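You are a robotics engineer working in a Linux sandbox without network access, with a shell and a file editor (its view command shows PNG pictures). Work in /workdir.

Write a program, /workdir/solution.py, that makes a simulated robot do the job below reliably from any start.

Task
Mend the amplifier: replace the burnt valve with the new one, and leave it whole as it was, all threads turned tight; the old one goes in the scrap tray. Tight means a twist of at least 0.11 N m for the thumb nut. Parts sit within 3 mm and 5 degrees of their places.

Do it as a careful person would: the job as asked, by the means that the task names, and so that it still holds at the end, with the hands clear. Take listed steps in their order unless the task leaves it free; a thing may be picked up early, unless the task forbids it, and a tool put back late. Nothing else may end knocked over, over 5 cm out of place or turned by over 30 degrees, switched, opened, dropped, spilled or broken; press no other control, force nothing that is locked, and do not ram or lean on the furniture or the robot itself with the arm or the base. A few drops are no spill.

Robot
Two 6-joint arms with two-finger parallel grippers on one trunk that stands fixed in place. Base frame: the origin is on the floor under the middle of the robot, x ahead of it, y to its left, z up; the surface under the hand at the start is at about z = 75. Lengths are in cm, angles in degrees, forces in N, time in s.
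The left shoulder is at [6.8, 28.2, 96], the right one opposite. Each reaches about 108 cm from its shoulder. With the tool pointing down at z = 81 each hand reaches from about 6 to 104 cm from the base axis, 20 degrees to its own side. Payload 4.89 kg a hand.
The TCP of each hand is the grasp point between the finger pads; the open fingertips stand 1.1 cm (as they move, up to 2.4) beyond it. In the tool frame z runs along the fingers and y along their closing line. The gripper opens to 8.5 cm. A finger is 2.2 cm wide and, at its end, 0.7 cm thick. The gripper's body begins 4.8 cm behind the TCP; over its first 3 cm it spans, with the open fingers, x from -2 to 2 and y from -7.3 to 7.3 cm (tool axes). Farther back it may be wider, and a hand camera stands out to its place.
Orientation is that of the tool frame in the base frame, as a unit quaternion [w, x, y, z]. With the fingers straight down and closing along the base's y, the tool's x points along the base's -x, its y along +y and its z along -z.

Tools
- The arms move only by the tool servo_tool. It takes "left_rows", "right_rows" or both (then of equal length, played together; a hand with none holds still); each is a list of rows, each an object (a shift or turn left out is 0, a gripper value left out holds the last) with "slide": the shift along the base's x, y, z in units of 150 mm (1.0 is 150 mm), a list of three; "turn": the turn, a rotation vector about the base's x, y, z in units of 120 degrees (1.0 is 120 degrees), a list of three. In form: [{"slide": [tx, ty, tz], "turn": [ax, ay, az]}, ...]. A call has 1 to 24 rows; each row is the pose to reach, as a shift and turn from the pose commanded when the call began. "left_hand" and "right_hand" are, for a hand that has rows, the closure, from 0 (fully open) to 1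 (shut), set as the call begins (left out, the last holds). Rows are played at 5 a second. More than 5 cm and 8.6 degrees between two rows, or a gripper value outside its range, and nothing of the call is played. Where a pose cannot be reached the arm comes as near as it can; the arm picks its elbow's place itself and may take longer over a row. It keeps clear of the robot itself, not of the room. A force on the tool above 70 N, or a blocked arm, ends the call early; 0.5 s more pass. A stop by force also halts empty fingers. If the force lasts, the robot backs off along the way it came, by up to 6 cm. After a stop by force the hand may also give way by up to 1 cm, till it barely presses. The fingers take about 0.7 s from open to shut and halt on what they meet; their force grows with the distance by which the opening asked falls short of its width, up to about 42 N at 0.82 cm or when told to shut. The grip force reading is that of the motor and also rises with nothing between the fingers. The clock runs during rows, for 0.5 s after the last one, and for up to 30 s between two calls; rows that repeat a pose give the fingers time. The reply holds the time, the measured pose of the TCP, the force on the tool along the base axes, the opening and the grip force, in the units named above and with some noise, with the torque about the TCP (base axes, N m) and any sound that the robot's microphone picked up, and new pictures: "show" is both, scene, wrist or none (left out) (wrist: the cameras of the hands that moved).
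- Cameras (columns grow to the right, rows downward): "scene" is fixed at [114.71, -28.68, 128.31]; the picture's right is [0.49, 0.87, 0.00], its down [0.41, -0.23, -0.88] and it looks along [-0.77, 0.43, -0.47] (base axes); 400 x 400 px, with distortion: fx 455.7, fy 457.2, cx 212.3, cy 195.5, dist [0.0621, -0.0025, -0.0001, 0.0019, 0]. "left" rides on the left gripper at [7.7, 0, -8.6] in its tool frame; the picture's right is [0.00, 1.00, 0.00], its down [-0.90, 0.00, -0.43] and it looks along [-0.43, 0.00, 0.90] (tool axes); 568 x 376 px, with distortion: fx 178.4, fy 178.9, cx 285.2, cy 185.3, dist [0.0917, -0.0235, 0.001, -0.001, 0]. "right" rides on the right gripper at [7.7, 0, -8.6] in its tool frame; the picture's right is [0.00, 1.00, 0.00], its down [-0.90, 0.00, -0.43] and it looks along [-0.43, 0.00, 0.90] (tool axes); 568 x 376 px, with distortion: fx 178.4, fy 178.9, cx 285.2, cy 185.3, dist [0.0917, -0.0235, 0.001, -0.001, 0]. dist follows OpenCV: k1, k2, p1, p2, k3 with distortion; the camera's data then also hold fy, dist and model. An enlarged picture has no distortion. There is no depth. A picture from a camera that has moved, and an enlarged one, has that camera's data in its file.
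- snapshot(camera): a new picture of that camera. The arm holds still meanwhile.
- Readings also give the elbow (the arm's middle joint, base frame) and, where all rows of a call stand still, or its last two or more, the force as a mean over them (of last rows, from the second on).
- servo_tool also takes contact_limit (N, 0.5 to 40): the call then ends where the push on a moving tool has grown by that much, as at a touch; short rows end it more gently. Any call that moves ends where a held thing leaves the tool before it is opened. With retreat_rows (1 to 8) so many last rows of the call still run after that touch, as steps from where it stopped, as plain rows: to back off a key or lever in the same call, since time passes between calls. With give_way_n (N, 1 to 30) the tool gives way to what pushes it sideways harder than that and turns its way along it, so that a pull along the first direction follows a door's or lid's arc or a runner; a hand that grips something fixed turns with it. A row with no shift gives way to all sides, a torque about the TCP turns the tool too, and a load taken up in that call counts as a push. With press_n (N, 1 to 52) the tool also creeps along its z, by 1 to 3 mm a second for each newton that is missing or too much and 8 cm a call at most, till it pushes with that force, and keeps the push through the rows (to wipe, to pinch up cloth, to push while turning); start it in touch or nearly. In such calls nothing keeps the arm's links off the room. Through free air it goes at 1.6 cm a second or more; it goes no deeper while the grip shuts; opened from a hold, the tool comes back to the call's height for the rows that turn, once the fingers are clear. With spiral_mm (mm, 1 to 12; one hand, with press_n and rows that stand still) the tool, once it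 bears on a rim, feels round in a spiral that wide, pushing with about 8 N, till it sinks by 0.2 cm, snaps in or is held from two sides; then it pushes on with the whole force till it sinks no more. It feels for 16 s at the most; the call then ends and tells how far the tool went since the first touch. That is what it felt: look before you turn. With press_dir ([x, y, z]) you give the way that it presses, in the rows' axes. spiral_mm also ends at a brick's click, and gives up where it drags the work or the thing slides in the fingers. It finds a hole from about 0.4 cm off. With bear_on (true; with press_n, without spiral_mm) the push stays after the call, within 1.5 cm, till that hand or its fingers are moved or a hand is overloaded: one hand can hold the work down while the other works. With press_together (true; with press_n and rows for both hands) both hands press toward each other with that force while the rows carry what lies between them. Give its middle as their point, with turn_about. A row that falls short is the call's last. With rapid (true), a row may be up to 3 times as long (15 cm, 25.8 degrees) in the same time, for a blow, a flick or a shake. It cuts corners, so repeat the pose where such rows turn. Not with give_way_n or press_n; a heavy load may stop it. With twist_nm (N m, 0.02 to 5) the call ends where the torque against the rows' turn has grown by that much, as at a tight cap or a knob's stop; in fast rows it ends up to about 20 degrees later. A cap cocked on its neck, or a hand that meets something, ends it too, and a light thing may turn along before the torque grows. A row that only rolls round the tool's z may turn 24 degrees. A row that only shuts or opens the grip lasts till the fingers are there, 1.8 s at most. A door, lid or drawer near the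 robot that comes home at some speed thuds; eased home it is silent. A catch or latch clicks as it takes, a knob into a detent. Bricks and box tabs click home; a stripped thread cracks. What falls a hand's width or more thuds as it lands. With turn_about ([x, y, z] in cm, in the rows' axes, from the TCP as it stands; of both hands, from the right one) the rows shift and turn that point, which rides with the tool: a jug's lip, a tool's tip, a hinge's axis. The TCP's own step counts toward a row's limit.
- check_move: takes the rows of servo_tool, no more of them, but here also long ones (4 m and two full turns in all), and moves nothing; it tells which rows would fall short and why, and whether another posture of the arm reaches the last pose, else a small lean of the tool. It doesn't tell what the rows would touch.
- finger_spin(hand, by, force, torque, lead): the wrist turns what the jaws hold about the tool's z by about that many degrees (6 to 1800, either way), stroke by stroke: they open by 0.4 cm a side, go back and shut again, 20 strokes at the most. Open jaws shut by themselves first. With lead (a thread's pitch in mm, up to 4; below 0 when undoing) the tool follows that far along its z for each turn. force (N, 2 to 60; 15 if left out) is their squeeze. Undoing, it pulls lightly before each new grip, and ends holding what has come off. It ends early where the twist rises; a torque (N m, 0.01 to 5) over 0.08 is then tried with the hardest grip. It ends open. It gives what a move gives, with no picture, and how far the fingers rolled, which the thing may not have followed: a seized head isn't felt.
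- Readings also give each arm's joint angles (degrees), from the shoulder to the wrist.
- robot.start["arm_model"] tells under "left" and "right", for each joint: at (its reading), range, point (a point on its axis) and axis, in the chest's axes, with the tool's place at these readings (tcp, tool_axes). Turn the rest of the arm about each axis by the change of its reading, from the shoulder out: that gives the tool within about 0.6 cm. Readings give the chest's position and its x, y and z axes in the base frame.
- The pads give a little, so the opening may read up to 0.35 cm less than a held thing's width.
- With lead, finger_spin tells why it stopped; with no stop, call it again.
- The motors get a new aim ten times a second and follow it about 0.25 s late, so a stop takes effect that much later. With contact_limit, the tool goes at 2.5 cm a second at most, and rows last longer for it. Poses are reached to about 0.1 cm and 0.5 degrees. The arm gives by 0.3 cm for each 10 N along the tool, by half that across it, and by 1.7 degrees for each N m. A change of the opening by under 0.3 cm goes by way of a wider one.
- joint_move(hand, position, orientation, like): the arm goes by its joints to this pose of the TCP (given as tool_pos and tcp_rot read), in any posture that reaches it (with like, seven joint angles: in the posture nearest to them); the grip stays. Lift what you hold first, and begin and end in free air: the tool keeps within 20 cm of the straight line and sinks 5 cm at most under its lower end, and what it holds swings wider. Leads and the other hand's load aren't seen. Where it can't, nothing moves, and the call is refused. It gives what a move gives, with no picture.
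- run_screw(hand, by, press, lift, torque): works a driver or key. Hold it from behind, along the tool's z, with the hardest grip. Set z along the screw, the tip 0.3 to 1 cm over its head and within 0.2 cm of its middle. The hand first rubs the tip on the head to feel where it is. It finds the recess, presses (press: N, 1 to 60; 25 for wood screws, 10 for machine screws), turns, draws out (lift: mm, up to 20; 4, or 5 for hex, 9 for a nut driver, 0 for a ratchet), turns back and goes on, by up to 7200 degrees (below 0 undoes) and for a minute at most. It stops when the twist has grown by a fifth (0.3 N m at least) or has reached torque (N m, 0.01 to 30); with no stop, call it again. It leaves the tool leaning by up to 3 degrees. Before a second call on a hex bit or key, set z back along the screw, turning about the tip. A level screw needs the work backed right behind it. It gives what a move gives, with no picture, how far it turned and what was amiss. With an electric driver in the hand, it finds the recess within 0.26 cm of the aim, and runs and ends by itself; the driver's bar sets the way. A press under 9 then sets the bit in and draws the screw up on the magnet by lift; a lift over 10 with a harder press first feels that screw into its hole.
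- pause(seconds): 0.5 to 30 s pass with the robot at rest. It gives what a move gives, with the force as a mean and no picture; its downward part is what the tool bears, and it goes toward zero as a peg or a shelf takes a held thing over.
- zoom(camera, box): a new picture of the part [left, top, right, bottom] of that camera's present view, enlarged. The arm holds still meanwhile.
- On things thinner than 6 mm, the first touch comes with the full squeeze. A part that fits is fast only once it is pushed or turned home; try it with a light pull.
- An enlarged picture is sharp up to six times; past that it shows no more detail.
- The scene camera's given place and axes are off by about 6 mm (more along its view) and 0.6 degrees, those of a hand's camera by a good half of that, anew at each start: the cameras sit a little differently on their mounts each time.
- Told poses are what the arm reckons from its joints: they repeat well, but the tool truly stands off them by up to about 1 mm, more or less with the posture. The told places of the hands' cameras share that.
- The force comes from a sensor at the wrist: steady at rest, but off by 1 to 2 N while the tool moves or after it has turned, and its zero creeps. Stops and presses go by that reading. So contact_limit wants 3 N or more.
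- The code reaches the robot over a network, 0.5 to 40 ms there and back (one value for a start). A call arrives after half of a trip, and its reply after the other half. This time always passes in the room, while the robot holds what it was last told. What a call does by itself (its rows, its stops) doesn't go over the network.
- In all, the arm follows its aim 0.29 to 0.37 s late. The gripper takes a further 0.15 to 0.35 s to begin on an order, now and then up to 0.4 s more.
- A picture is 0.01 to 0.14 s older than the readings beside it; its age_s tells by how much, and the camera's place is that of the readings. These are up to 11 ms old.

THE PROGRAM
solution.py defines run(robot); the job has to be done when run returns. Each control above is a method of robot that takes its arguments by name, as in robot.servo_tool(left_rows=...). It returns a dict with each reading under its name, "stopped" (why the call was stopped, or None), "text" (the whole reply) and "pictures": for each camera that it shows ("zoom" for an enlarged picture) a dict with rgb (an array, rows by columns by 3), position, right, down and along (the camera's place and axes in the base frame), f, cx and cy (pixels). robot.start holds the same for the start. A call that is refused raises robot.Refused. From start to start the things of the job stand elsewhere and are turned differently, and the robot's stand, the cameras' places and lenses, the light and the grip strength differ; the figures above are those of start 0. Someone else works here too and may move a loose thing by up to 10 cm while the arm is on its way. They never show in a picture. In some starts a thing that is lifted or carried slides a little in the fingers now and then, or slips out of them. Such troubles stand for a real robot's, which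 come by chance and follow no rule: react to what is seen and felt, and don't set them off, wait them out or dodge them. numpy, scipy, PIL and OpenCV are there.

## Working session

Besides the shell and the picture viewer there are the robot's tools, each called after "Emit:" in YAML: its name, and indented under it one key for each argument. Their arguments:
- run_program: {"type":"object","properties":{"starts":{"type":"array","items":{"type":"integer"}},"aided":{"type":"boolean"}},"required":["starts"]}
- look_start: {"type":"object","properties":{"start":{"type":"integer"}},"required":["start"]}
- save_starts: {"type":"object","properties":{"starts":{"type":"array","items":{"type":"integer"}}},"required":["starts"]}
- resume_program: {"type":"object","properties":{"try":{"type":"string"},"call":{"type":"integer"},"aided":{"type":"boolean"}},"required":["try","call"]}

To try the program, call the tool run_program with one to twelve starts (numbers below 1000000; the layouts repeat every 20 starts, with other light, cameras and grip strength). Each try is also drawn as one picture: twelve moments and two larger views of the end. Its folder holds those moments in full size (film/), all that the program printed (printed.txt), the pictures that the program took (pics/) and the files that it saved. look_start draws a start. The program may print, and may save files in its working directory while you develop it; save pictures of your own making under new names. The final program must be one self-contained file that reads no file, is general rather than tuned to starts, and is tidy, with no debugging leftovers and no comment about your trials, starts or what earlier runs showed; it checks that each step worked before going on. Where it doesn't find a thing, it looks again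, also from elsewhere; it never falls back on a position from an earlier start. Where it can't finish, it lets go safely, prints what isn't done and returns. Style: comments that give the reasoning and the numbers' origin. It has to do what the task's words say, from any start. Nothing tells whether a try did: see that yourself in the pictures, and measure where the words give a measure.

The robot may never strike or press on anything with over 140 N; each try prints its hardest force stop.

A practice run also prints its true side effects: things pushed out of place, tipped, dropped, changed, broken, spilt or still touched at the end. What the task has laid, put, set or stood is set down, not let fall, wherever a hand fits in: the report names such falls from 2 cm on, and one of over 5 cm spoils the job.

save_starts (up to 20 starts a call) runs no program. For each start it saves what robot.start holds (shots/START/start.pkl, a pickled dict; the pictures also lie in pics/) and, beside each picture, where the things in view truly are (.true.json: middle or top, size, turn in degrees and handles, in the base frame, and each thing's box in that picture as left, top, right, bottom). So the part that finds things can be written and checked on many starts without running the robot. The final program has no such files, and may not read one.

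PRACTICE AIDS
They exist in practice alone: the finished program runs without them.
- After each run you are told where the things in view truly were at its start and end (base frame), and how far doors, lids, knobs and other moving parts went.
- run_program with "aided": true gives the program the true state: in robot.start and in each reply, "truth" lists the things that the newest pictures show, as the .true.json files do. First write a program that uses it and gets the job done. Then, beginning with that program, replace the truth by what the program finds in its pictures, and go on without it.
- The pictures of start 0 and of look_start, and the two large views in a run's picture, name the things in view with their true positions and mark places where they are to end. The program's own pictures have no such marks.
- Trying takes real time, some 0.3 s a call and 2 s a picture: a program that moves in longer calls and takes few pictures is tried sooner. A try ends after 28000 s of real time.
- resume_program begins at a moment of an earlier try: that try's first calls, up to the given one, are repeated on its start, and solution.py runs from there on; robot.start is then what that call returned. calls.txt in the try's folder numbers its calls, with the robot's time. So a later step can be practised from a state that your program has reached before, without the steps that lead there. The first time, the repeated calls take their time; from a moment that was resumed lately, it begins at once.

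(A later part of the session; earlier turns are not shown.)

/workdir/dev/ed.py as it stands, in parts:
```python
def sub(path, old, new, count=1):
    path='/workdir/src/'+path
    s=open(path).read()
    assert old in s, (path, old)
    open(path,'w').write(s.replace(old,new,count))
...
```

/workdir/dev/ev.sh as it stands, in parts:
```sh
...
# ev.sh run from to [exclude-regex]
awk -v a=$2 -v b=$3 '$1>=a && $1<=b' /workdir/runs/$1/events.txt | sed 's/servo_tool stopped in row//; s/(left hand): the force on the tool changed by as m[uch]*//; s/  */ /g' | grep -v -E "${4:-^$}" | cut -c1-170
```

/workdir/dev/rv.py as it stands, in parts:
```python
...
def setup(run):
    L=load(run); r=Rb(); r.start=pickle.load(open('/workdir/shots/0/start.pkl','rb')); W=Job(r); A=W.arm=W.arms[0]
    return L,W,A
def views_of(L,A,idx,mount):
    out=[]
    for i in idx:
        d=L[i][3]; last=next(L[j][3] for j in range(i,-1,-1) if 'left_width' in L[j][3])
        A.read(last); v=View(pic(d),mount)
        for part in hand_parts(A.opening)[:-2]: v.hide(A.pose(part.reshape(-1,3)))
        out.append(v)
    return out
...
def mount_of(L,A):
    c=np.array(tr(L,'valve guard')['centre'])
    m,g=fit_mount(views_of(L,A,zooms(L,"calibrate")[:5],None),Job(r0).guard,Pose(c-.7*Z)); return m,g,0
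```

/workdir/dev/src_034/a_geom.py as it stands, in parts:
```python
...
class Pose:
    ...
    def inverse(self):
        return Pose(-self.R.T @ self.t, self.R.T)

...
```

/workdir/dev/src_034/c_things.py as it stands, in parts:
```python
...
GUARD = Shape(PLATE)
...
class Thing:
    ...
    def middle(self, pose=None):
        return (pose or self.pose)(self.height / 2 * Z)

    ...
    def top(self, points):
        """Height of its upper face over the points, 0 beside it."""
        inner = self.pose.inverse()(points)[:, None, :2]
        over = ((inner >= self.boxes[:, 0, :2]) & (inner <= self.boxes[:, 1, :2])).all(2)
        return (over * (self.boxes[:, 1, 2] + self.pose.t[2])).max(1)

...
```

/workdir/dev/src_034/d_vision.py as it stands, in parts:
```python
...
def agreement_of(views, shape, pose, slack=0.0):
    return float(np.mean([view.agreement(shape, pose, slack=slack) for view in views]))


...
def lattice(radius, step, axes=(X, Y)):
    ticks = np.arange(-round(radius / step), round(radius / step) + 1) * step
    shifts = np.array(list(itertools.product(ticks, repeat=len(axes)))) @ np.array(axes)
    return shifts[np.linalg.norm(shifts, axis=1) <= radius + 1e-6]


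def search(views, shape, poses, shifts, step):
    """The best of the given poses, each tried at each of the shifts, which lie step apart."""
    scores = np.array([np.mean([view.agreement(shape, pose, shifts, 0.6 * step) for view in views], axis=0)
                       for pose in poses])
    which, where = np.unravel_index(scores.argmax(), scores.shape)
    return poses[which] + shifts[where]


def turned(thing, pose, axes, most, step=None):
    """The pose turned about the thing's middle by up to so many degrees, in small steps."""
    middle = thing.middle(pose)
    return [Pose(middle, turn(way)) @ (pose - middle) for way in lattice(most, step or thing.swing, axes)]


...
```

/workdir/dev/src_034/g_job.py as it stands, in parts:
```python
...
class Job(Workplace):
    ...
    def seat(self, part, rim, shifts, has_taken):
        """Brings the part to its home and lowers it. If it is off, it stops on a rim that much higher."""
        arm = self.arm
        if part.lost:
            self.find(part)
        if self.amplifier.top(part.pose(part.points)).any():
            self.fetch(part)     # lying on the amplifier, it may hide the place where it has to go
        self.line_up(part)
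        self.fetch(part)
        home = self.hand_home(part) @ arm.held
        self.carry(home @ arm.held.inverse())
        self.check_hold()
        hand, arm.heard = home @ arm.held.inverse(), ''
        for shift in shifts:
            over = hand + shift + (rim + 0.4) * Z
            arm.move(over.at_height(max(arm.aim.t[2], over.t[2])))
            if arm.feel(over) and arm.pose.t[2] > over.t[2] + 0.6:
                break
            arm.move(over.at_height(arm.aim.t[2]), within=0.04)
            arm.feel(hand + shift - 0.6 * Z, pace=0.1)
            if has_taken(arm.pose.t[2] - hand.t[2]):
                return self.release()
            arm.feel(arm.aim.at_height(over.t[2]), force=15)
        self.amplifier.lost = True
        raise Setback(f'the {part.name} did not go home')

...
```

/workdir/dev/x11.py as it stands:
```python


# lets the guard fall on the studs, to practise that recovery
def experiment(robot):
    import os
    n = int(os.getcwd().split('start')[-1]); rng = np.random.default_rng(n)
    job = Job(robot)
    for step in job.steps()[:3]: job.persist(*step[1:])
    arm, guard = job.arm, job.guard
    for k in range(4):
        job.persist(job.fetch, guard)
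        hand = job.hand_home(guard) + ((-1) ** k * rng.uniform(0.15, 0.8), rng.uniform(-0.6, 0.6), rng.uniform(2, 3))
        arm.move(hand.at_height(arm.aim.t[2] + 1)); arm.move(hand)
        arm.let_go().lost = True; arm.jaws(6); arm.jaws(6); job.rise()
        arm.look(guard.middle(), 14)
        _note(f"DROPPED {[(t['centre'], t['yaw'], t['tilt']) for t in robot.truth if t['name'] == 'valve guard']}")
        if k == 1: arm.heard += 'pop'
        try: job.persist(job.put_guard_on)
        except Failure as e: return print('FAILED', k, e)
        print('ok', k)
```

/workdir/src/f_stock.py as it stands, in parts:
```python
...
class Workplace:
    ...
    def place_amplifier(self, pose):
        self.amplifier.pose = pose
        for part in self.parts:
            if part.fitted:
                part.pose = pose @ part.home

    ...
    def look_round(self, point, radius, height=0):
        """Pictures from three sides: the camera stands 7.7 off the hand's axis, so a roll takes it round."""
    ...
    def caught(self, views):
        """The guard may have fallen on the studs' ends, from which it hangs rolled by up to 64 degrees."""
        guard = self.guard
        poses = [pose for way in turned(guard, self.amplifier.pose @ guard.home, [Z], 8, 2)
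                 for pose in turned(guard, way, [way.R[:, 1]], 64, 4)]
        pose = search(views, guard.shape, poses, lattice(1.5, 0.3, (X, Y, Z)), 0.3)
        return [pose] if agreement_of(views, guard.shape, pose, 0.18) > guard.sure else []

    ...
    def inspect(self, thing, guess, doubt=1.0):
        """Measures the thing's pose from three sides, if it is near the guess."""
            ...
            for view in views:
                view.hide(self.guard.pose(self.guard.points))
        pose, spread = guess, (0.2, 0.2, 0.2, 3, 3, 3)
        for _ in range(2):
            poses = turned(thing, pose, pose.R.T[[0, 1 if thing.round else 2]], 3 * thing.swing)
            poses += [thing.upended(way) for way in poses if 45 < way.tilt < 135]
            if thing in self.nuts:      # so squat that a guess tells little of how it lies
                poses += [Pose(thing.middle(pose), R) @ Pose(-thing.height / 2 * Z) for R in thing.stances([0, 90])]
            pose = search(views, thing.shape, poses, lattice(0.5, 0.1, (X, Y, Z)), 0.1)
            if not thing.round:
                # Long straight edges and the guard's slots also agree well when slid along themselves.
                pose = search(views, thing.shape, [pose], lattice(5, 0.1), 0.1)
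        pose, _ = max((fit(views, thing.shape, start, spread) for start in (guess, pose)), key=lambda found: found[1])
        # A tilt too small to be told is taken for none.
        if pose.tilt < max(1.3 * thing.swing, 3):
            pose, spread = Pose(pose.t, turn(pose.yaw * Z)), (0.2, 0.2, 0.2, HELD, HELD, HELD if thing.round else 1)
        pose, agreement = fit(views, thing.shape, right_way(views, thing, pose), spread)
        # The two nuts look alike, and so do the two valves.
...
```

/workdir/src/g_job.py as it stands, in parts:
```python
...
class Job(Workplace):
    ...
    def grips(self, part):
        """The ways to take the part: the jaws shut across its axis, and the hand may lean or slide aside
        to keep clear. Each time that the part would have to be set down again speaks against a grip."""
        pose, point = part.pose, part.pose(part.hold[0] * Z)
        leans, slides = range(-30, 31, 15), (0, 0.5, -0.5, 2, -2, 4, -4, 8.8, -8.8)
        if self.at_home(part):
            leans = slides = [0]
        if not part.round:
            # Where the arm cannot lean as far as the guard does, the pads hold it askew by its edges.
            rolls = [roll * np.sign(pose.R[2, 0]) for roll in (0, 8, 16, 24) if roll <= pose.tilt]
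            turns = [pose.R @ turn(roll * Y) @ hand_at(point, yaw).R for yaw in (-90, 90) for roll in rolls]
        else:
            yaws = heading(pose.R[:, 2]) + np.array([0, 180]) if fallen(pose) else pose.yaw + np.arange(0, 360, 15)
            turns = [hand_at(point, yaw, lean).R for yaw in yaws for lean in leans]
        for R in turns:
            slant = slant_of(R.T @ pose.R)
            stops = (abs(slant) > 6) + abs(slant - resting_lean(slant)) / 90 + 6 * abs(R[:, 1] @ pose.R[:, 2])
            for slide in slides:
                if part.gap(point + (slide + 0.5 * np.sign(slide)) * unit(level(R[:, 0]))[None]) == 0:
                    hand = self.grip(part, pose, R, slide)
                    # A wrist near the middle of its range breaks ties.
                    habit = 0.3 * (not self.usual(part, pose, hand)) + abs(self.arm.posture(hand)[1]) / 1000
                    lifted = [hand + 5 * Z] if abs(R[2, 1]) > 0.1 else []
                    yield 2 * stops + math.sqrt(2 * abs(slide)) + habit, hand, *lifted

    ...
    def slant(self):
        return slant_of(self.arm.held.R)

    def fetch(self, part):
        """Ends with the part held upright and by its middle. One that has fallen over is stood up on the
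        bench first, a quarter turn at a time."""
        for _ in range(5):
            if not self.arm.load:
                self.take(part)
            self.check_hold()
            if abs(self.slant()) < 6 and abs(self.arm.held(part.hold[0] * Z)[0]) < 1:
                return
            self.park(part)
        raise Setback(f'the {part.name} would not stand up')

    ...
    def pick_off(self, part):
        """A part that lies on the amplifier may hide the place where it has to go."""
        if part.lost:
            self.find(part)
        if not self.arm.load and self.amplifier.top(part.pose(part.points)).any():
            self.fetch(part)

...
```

```bash
cd /workdir; for s in 14 6; do echo == $s; grep -E "DROPPED|RAISED|ERR guard| ! |STEP|^ *[0-9]+ +[0-9.]+ += \[[0-9. ]+y[-0-9.]+ t1[0-7]" runs/035_start$s/events.txt | sed 's/  */ /g' | awk '$1>128' | grep -v "seat RAISED\|finger_spin" | sed 's/stopped in row \([0-9]*\) (left hand): the force on the tool changed by as mu[ch ]*/row \1 /' | cut -c1-150 | head -64; done
```

```text
== 14
 129 586.7 = held [-0.02 0.01 2.40 y90.2 t179.9] slant -0.1 ERR guard [-0.08 0.03 -0.07] tilt 0.1/0
 129 586.7 = [65.95 13.01 88.81 y90.2 t179.9]
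 135 592.4 DROPPED [([66.9, 12.8, 87.3], -90.0, 51)]
 135 592.4 STEP 4
 151 617.5 = True [65.95 12.76 86.56 y-0.6 t60.5] ERR guard [-0.3 -0.03 -0.37] tilt 60.5/51
 151 617.5 = [67.91 12.77 88.43 y90.0 t127.5]
 153 625.6 take RAISED the hand met something on its way down
 155 628.0 = [67.91 12.77 87.93 y-90.0 t127.5]
 158 634.0 take RAISED the hand met something on its way down
 160 636.4 = [67.91 13.27 88.43 y90.0 t127.5]
 163 642.5 take RAISED the hand met something on its way down
 165 644.9 = [67.91 13.27 87.93 y-90.0 t127.5]
 168 650.9 take RAISED the hand met something on its way down
 170 653.3 = [67.91 14.77 88.43 y90.0 t127.5]
 173 659.4 take RAISED the hand met something on its way down
 175 661.8 = [67.91 14.77 87.93 y-90.0 t127.5]
 178 667.9 take RAISED the hand met something on its way down
 180 670.3 = [67.76 12.27 88.38 y90.0 t135.5]
 184 676.9 = [65.94 13.81 86.56 y-0.2 t60.5] ERR guard [-0.3 1.02 -0.38] tilt 60.5/51
 187 680.5 = [65.95 13.39 86.56 y-0.3 t60.5] ERR guard [-0.3 0.6 -0.38] tilt 60.5/51
 189 683.2 ! servo_tool ['heard: pop'] pos [67.81, 12.93, 88.44] F [2.5, 1.9, -0.1] T 0.12 w 4.48
 191 684.4 = held [-0.07 -0.18 2.29 y89.8 t164.1] slant -0.9 ERR guard [-0.11 0.02 -0.05] tilt 60.5/50
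 191 684.4 = [65.01 55.59 77.16 y89.8 t164.1]
 201 724.7 ! servo_tool row 7 [] pos [65.01, 55.61, 77.79] F [0.1, -0.6, 0.4] T 0.02 w 4.48
 203 728.3 STEP 5
 211 740.7 ! servo_tool ['heard: snap'] pos [65.95, 12.92, 86.13] F [0.4, 0.5, 0.1] T -0.03 w 3.04
 212 741.9 ! servo_tool ['heard: pop'] pos [65.92, 12.98, 87.6] F [0.5, -0.4, -0.1] T -0.01 w 3.04
 231 772.7 ! servo_tool row 14 ['heard: snap'] pos [65.93, 12.92, 86.12] F [2.7, -0.9, -0.4] T -0.01 w 3.04
 251 807.4 = [65.53 55.49 74.91 y0.3 t0.0] ERR guard [-0.07 -0.11 -0.04] tilt 0.0/0
 254 810.5 = [65.54 55.53 74.91 y0.4 t0.0] ERR guard [-0.06 -0.07 -0.04] tilt 0.0/0
 258 814.4 = held [-0.02 0.03 2.41 y89.8 t179.5] slant -0.2 ERR guard [ 0. -0.07 -0.02] tilt 0.2/0
 258 814.4 = [65.92 13.03 88.82 y89.9 t179.5]
 265 847.0 = held [-0.02 0.03 2.41 y89.8 t179.5] slant -0.2 ERR guard [-0.06 -0.06 -0. ] tilt 0.6/1
 272 858.7 ! servo_tool row 18 [] pos [65.96, 13.04, 88.88] F [0.3, 0.2, 0.1] T 0.0 w 4.4
 282 871.5 = True [65.96 13.01 86.43 y0.1 t0.0] ERR guard [-0.04 0.01 -0.02] tilt 0.0/0
 282 871.5 STEP 6
 286 879.9 = [65.94 13.02 86.43 y0.0 t0.0] ERR guard [-0.06 0.02 -0.02] tilt 0.0/0
 289 882.9 = [65.96 13.00 86.43 y0.0 t0.0] ERR guard [-0.04 0. -0.02] tilt 0.0/0
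 293 886.7 = held [0.02 0.01 2.42 y90.1 t179.6] slant -0.3 ERR guard [-0.11 0.06 -0.08] tilt 0.2/0
 293 886.7 = [65.96 12.99 88.83 y90.2 t179.6]
 299 892.3 DROPPED [([65.1, 13.2, 87.3], -90.0, 51)]
 299 892.3 STEP 7
 315 917.6 = True [65.63 13.16 86.74 y0.0 t51.1] ERR guard [-0.05 -0.04 -0.09] tilt 51.1/51
 315 917.6 = [63.76 13.16 88.24 y90.0 t128.9]
 318 925.9 = [65.63 13.16 86.74 y-0.2 t51.1] ERR guard [-0.05 -0.03 -0.09] tilt 51.1/51
 321 929.6 = [65.63 13.16 86.74 y-0.2 t51.1] ERR guard [-0.05 -0.03 -0.09] tilt 51.1/51
 325 933.6 = held [-0.02 0.01 2.49 y89.8 t179.7] slant -0.0 ERR guard [-0.03 -0.02 -0.1 ] tilt 51.0/51
 325 933.6 = [65.43 55.50 77.40 y89.9 t179.7]
 335 970.5 ! servo_tool row 13 [] pos [65.45, 55.5, 77.41] F [-0.9, -1.1, -0.4] T -0.03 w 4.4
 337 974.1 STEP 8
 346 987.6 ! servo_tool ['heard: pop'] pos [65.92, 12.99, 87.65] F [1.5, -0.2, -0.2] T -0.03 w 3.04
 347 987.6 = [65.94 13.03 86.16 y90.2 t179.9]
 353 993.7 = [65.95 13.02 86.16 y90.1 t179.9]
 365 1018.6 ! servo_tool row 15 ['heard: snap'] pos [65.94, 13.01, 86.18] F [0.6, -2.7, -0.9] T 0.0 w 3.04
 385 1053.3 = [65.42 55.46 74.91 y-0.1 t0.0] ERR guard [-0.08 -0.04 -0.04] tilt 0.0/0
 388 1056.4 = [65.44 55.47 74.91 y-0.1 t0.0] ERR guard [-0.06 -0.03 -0.04] tilt 0.0/0
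 392 1060.2 = held [-0.07 0.01 2.46 y90.4 t179.7] slant 0.1 ERR guard [-0.07 -0.06 -0.07] tilt 0.1/0
 392 1060.2 = [65.98 13.03 88.87 y90.2 t179.7]
 399 1092.8 = held [-0.07 0.01 2.46 y90.4 t179.7] slant 0.1 ERR guard [-0.12 -0.08 -0.15] tilt 0.1/0
 404 1102.3 ! servo_tool row 19 [] pos [65.97, 13.02, 88.89] F [-1.7, 0.2, 0.9] T -0.01 w 4.4
 414 1115.1 = True [65.96 13.00 86.43 y0.3 t0.0] ERR guard [-0.04 -0. -0.02] tilt 0.0/0
 414 1115.1 STEP 9
 418 1123.7 = [65.93 12.98 86.43 y0.2 t0.0] ERR guard [-0.07 -0.02 -0.02] tilt 0.0/0
 421 1126.8 = [65.94 13.00 86.43 y0.2 t0.0] ERR guard [-0.06 -0. -0.02] tilt 0.0/0
== 6
 130 603.2 DROPPED [([76.9, 17.8, 87.3], -90.0, 51)]
 130 603.2 STEP 4
 146 630.2 = True [76.37 17.80 86.87 y0.0 t51.2] ERR guard [ 0.06 -0. 0.04] tilt 51.2/51
 146 630.2 = [77.71 17.80 88.81 y90.0 t152.8]
 149 637.5 = [76.37 17.80 86.87 y-0.2 t51.2] ERR guard [ 0.06 -0. 0.04] tilt 51.2/51
 152 641.3 = [76.37 17.80 86.87 y-0.1 t51.2] ERR guard [ 0.06 -0. 0.04] tilt 51.2/51
 154 643.6 ! servo_tool ['heard: pop'] pos [77.47, 17.75, 89.22] F [-11.5, 0.6, 9.9] T -0.06 w 3.75
 154 643.6 take RAISED the jaws did not shut on the guard
 172 674.1 = True [76.15 17.77 86.88 y-0.9 t60.2] ERR guard [ 0.1 -0.02 0.05] tilt 60.2/59
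 172 674.1 best RAISED the arm does not reach where the guard needs it
 172 674.1 take RAISED the arm does not reach where the guard needs it
```

```bash
cd /workdir && grep -E "DROPPED|RAISED|ERR guard| ! |STEP|sight| fit " runs/035_start3/events.txt | sed 's/  */ /g' | awk '/DROPPED/{n++} n>=3' | grep -v "seat RAISED\|line_up RAISED" | cut -c1-160 | head -40
```

```text
 403 1123.4 DROPPED [([71.9, 17.5, 87.3], -90.0, 51)]
 403 1123.4 STEP 10
 419 1148.4 fit [71.04 17.55 86.77 y0.2 t61.3] 0.51
 419 1148.4 fit [71.04 17.54 86.77 y0.2 t61.3] 0.52
 419 1148.4 fit [71.04 17.54 86.77 y0.2 t61.3] 0.52
 419 1148.4 = True [71.04 17.54 86.77 y0.2 t61.3] ERR guard [-0.21 0.04 -0.17] tilt 61.3/51
 422 1156.2 fit [71.04 17.33 86.77 y0.1 t61.3] 0.49
 422 1156.2 = [71.04 17.33 86.77 y0.1 t61.3] ERR guard [-0.21 -0.18 -0.17] tilt 61.3/51
 425 1159.9 fit [71.04 17.26 86.77 y1.6 t61.3] 0.35
 425 1159.9 = [71.04 17.26 86.77 y1.6 t61.3] ERR guard [-0.21 -0.23 -0.17] tilt 61.3/51
 429 1163.3 fit [-0.04 -0.21 2.30 y89.9 t156.4] 0.45
 429 1163.3 fit [-0.10 -0.21 2.28 y90.7 t156.4] 0.43
 429 1163.3 = held [-0.04 -0.21 2.30 y89.9 t156.4] slant -0.5 ERR guard [-0.06 -0.19 -0.14] tilt 61.1/50
 429 1163.3 sight [ 0. 8.5 12.5] [70.35 17.98 88.82 y89.9 t156.4] 6 6.00 0
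 432 1169.1 fit [71.45 26.36 75.12 y-0.0 t0.0] 0.00
 432 1169.1 sight RAISED the amplifier is not where it was
 441 1180.6 fit [71.06 17.96 75.20 y-0.1 t0.1] 0.44
 441 1180.6 fit [71.06 17.96 75.20 y-0.1 t0.1] 0.44
 441 1180.6 fit [71.07 17.96 75.20 y-0.1 t0.0] 0.44
 441 1180.6 sight [ 0. 8.5 12.5] [70.34 18.01 88.82 y89.9 t156.4] 6 6.00 0
 444 1188.5 fit [71.53 26.46 75.12 y-0.1 t0.0] 0.01
 444 1188.5 sight RAISED the amplifier is not where it was
 453 1200.0 fit [71.06 17.96 75.21 y-0.1 t0.1] 0.44
 453 1200.0 fit [71.06 17.96 75.21 y-0.1 t0.1] 0.44
 453 1200.0 fit [71.07 17.96 75.20 y-0.1 t0.0] 0.44
 453 1200.0 sight [ 0. 8.5 12.5] [70.33 18.02 88.82 y89.9 t156.4] 6 6.00 0
 456 1208.0 fit [71.57 26.43 75.12 y-0.1 t0.0] 0.02
 456 1208.0 sight RAISED the amplifier is not where it was
 465 1219.6 fit [71.04 17.94 75.21 y-0.1 t0.1] 0.44
 465 1219.6 fit [71.04 17.94 75.21 y-0.1 t0.2] 0.44
 465 1219.6 fit [71.05 17.95 75.20 y-0.1 t0.0] 0.44
 465 1219.6 sight [ 0. 8.5 12.5] [70.32 18.00 88.82 y89.9 t156.4] 6 6.00 0
 468 1227.5 fit [71.56 26.45 75.12 y-0.1 t0.0] 0.02
 468 1227.5 sight RAISED the amplifier is not where it was
 477 1239.0 fit [71.05 17.95 75.21 y-0.1 t0.0] 0.43
 477 1239.0 fit [71.05 17.95 75.21 y-0.1 t0.1] 0.43
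 477 1239.0 fit [71.05 17.95 75.21 y-0.1 t0.0] 0.43
 477 1239.0 sight [ 0. 8.5 12.5] [70.32 18.01 88.82 y89.9 t156.4] 6 6.00 0
 480 1247.0 fit [71.56 26.35 75.12 y-0.1 t0.0] 0.02
 480 1247.0 sight RAISED the amplifier is not where it was
```

```bash
cd /workdir && PYTHONPATH=dev:$PYTHONPATH python - <<'E'
from ed import *
sub('g_job.py','for roll in (0, 8, 16, 24) if','for roll in (0, 8, 16) if')
sub('g_job.py','lifted = [hand + 5 * Z] if abs(R[2, 1]) > 0.1 else []','approach = [hand - 5 * R[:, 2]] if abs(R[2, 1]) > 0.1 else []')
sub('g_job.py','hand, *lifted','hand, *approach')
sub('g_job.py','if not self.arm.load and self.amplifier.top(','if self.amplifier.top(')
sub('g_job.py','if abs(self.slant()) < 6 and abs(self.arm.held','if self.arm.held.tilt > 174 and abs(self.arm.held')
sub('f_stock.py','''            pose = search(views, thing.shape, poses, lattice(0.5, 0.1, (X, Y, Z)), 0.1)
''','''            if thing is self.guard:     # its roll shows less than its other turns
                poses += turned(thing, pose, [pose.R[:, 1]], 12, 2)
            pose = search(views, thing.shape, poses, lattice(0.5, 0.1, (X, Y, Z)), 0.1)
''')
E
./mk.sh dev/x11.py
cat > dev/t36.py <<'E'
# caught + inspect on logged views of a hanging guard
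from rv import *
import time
for run in sys.argv[1:]:
    L,W,A=setup(run); m,g,_=mount_of(L,A); W.arm=A
    W.place_amplifier(g@W.guard.home.inverse()); W.bench=W.amplifier.pose.t[2]
    z=[i for i,(n,t,k,d) in enumerate(L) if n=='zoom']
    for j in range(1,len(z)-5):
        a=z[j:j+3]; b=z[j+3:j+6]
        if all(L[i][1].endswith('find:guard') for i in a) and 'find:guard' not in L[z[j-1]][1] and all(L[i][1].endswith('inspect:guard') for i in b):
            t=[t for t in L[a[2]][3].get('truth',[]) if t['name']=='valve guard']
            if not t or t[0]['centre'][2]<85: continue
            guess=W.caught(views_of(L,A,a,m))
            if not guess: print(run,a,'none'); continue
            W.look_round=lambda *x: views_of(L,A,b,m)
            ok=W.inspect(W.guard,guess[0]); p=W.guard.pose
            print(run,a[0],f'guess {guess[0].tilt:.0f}',ok,np.round(W.guard.middle(p)-t[0]['centre'],2),f'{p.tilt:.1f}/{t[0]["tilt"]} agr {agreement_of(W.look_round(),GUARD,p):.2f}',flush=True)
E
cd dev; (python t36.py 035_start14 035_start3 035_start6 > /tmp/a.txt &  python t36.py 035_start17 033_start17 033_start16 > /tmp/b.txt; wait); cat /tmp/a.txt /tmp/b.txt
```

```text
1651 solution.py
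035_start14 137 guess 60 True [-0.07 -0.   -0.05] 51.1/51 agr 0.73
035_start14 301 guess 52 True [-0.05 -0.04 -0.09] 51.1/51 agr 0.81
035_start14 433 guess 52 True [-0.07  0.04 -0.06] 51.1/51 agr 0.75
035_start3 137 guess 52 True [ 0.04 -0.01  0.16] 51.1/51 agr 0.71
035_start3 272 guess 52 True [ 0.07 -0.02  0.15] 51.4/51 agr 0.77
035_start3 405 guess 60 True [ 0.04 -0.01  0.18] 51.2/51 agr 0.71
035_start6 132 guess 52 True [ 0.06 -0.    0.04] 51.2/51 agr 0.71
035_start6 158 guess 60 True [ 0.1  -0.02  0.05] 60.2/59 agr 0.70
035_start17 138 guess 52 True [-0.02  0.02 -0.05] 51.3/51 agr 0.73
035_start17 276 guess 52 True [-0.01 -0.1  -0.04] 51.3/51 agr 0.82
035_start17 411 guess 52 True [-0.06  0.   -0.06] 51.8/51 agr 0.73
035_start17 547 guess 4 True [-0.03  0.   -0.09] 0.0/0 agr 0.85
033_start17 140 guess 52 True [-0.02 -0.06 -0.04] 48.2/48 agr 0.72
033_start17 162 guess 52 True [-0.03 -0.07 -0.04] 48.1/48 agr 0.72
033_start17 192 guess 52 True [-0.03 -0.06 -0.03] 48.1/48 agr 0.72
033_start17 218 guess 52 True [-0.02 -0.06 -0.04] 48.2/48 agr 0.72
033_start16 136 guess 52 True [-0.01  0.04  0.07] 51.3/51 agr 0.72
033_start16 193 guess 60 True [0.01 0.03 0.06] 54.5/54 agr 0.70
033_start16 225 guess 60 True [ 0.04 -0.    0.1 ] 56.2/55 agr 0.76
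033_start16 373 guess 64 True [0.01 0.07 0.17] 64.5/64 agr 0.48
```

```bash
cd /workdir && ls && ls dev && cat mk.sh && wc -l src/*.py
```

```text
dev
mk.sh
pics
runs
shots
solution.py
src
start0
view
agr.py
agr2.py
base.py
cases.pkl
cases.py
cases2.pkl
dbg.py
drops.py
ed.py
ev.sh
ex1.py
ex2.py
ex3.py
fake.py
gym.py
lay.py
lg.py
log.py
mkcases.py
mkcases2.py
models.py
mont.py
mounts.pkl
moved.py
nat.py
pop.py
replay.py
rp.py
rv.py
seats.py
seatstat.py
show.py
slides.py
solution_034.py
src_017
src_020
src_022
src_025
src_027
src_028
src_029
src_031
src_034
t1.py
t10.py
t11.py
t12.py
t13.py
t14.py
t15.py
t16.py
t17.py
t18.py
t19.py
t2.py
t20.py
t21.py
t22.py
t23.py
t24.py
t25.py
t26.py
t27.py
t28.py
t29.py
t3.py
t30.py
t31.py
t32.py
t33.py
t34.py
t35.py
t36.py
t4.py
t5.py
t6.py
t7.py
t8.py
t9.py
tq.py
tq2.py
trace.py
vis.py
x1.py
x10.py
x11.py
x2.py
x3.py
x4.py
x5.py
x6.py
x7.py
x8.py
x9.py
#!/bin/sh
# mk.sh: with tracing (and an experiment file, if given); mk.sh final: the program alone
cd /workdir
if [ "$1" = final ]; then cat src/*.py > solution.py; else cat src/*.py dev/trace.py $1 > solution.py; fi
python -c "import solution" && wc -l solution.py
  102 src/a_geom.py
   71 src/b_shapes.py
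   99 src/c_things.py
  251 src/d_vision.py
  190 src/e_arm.py
  317 src/f_stock.py
  498 src/g_job.py
 1528 total
```

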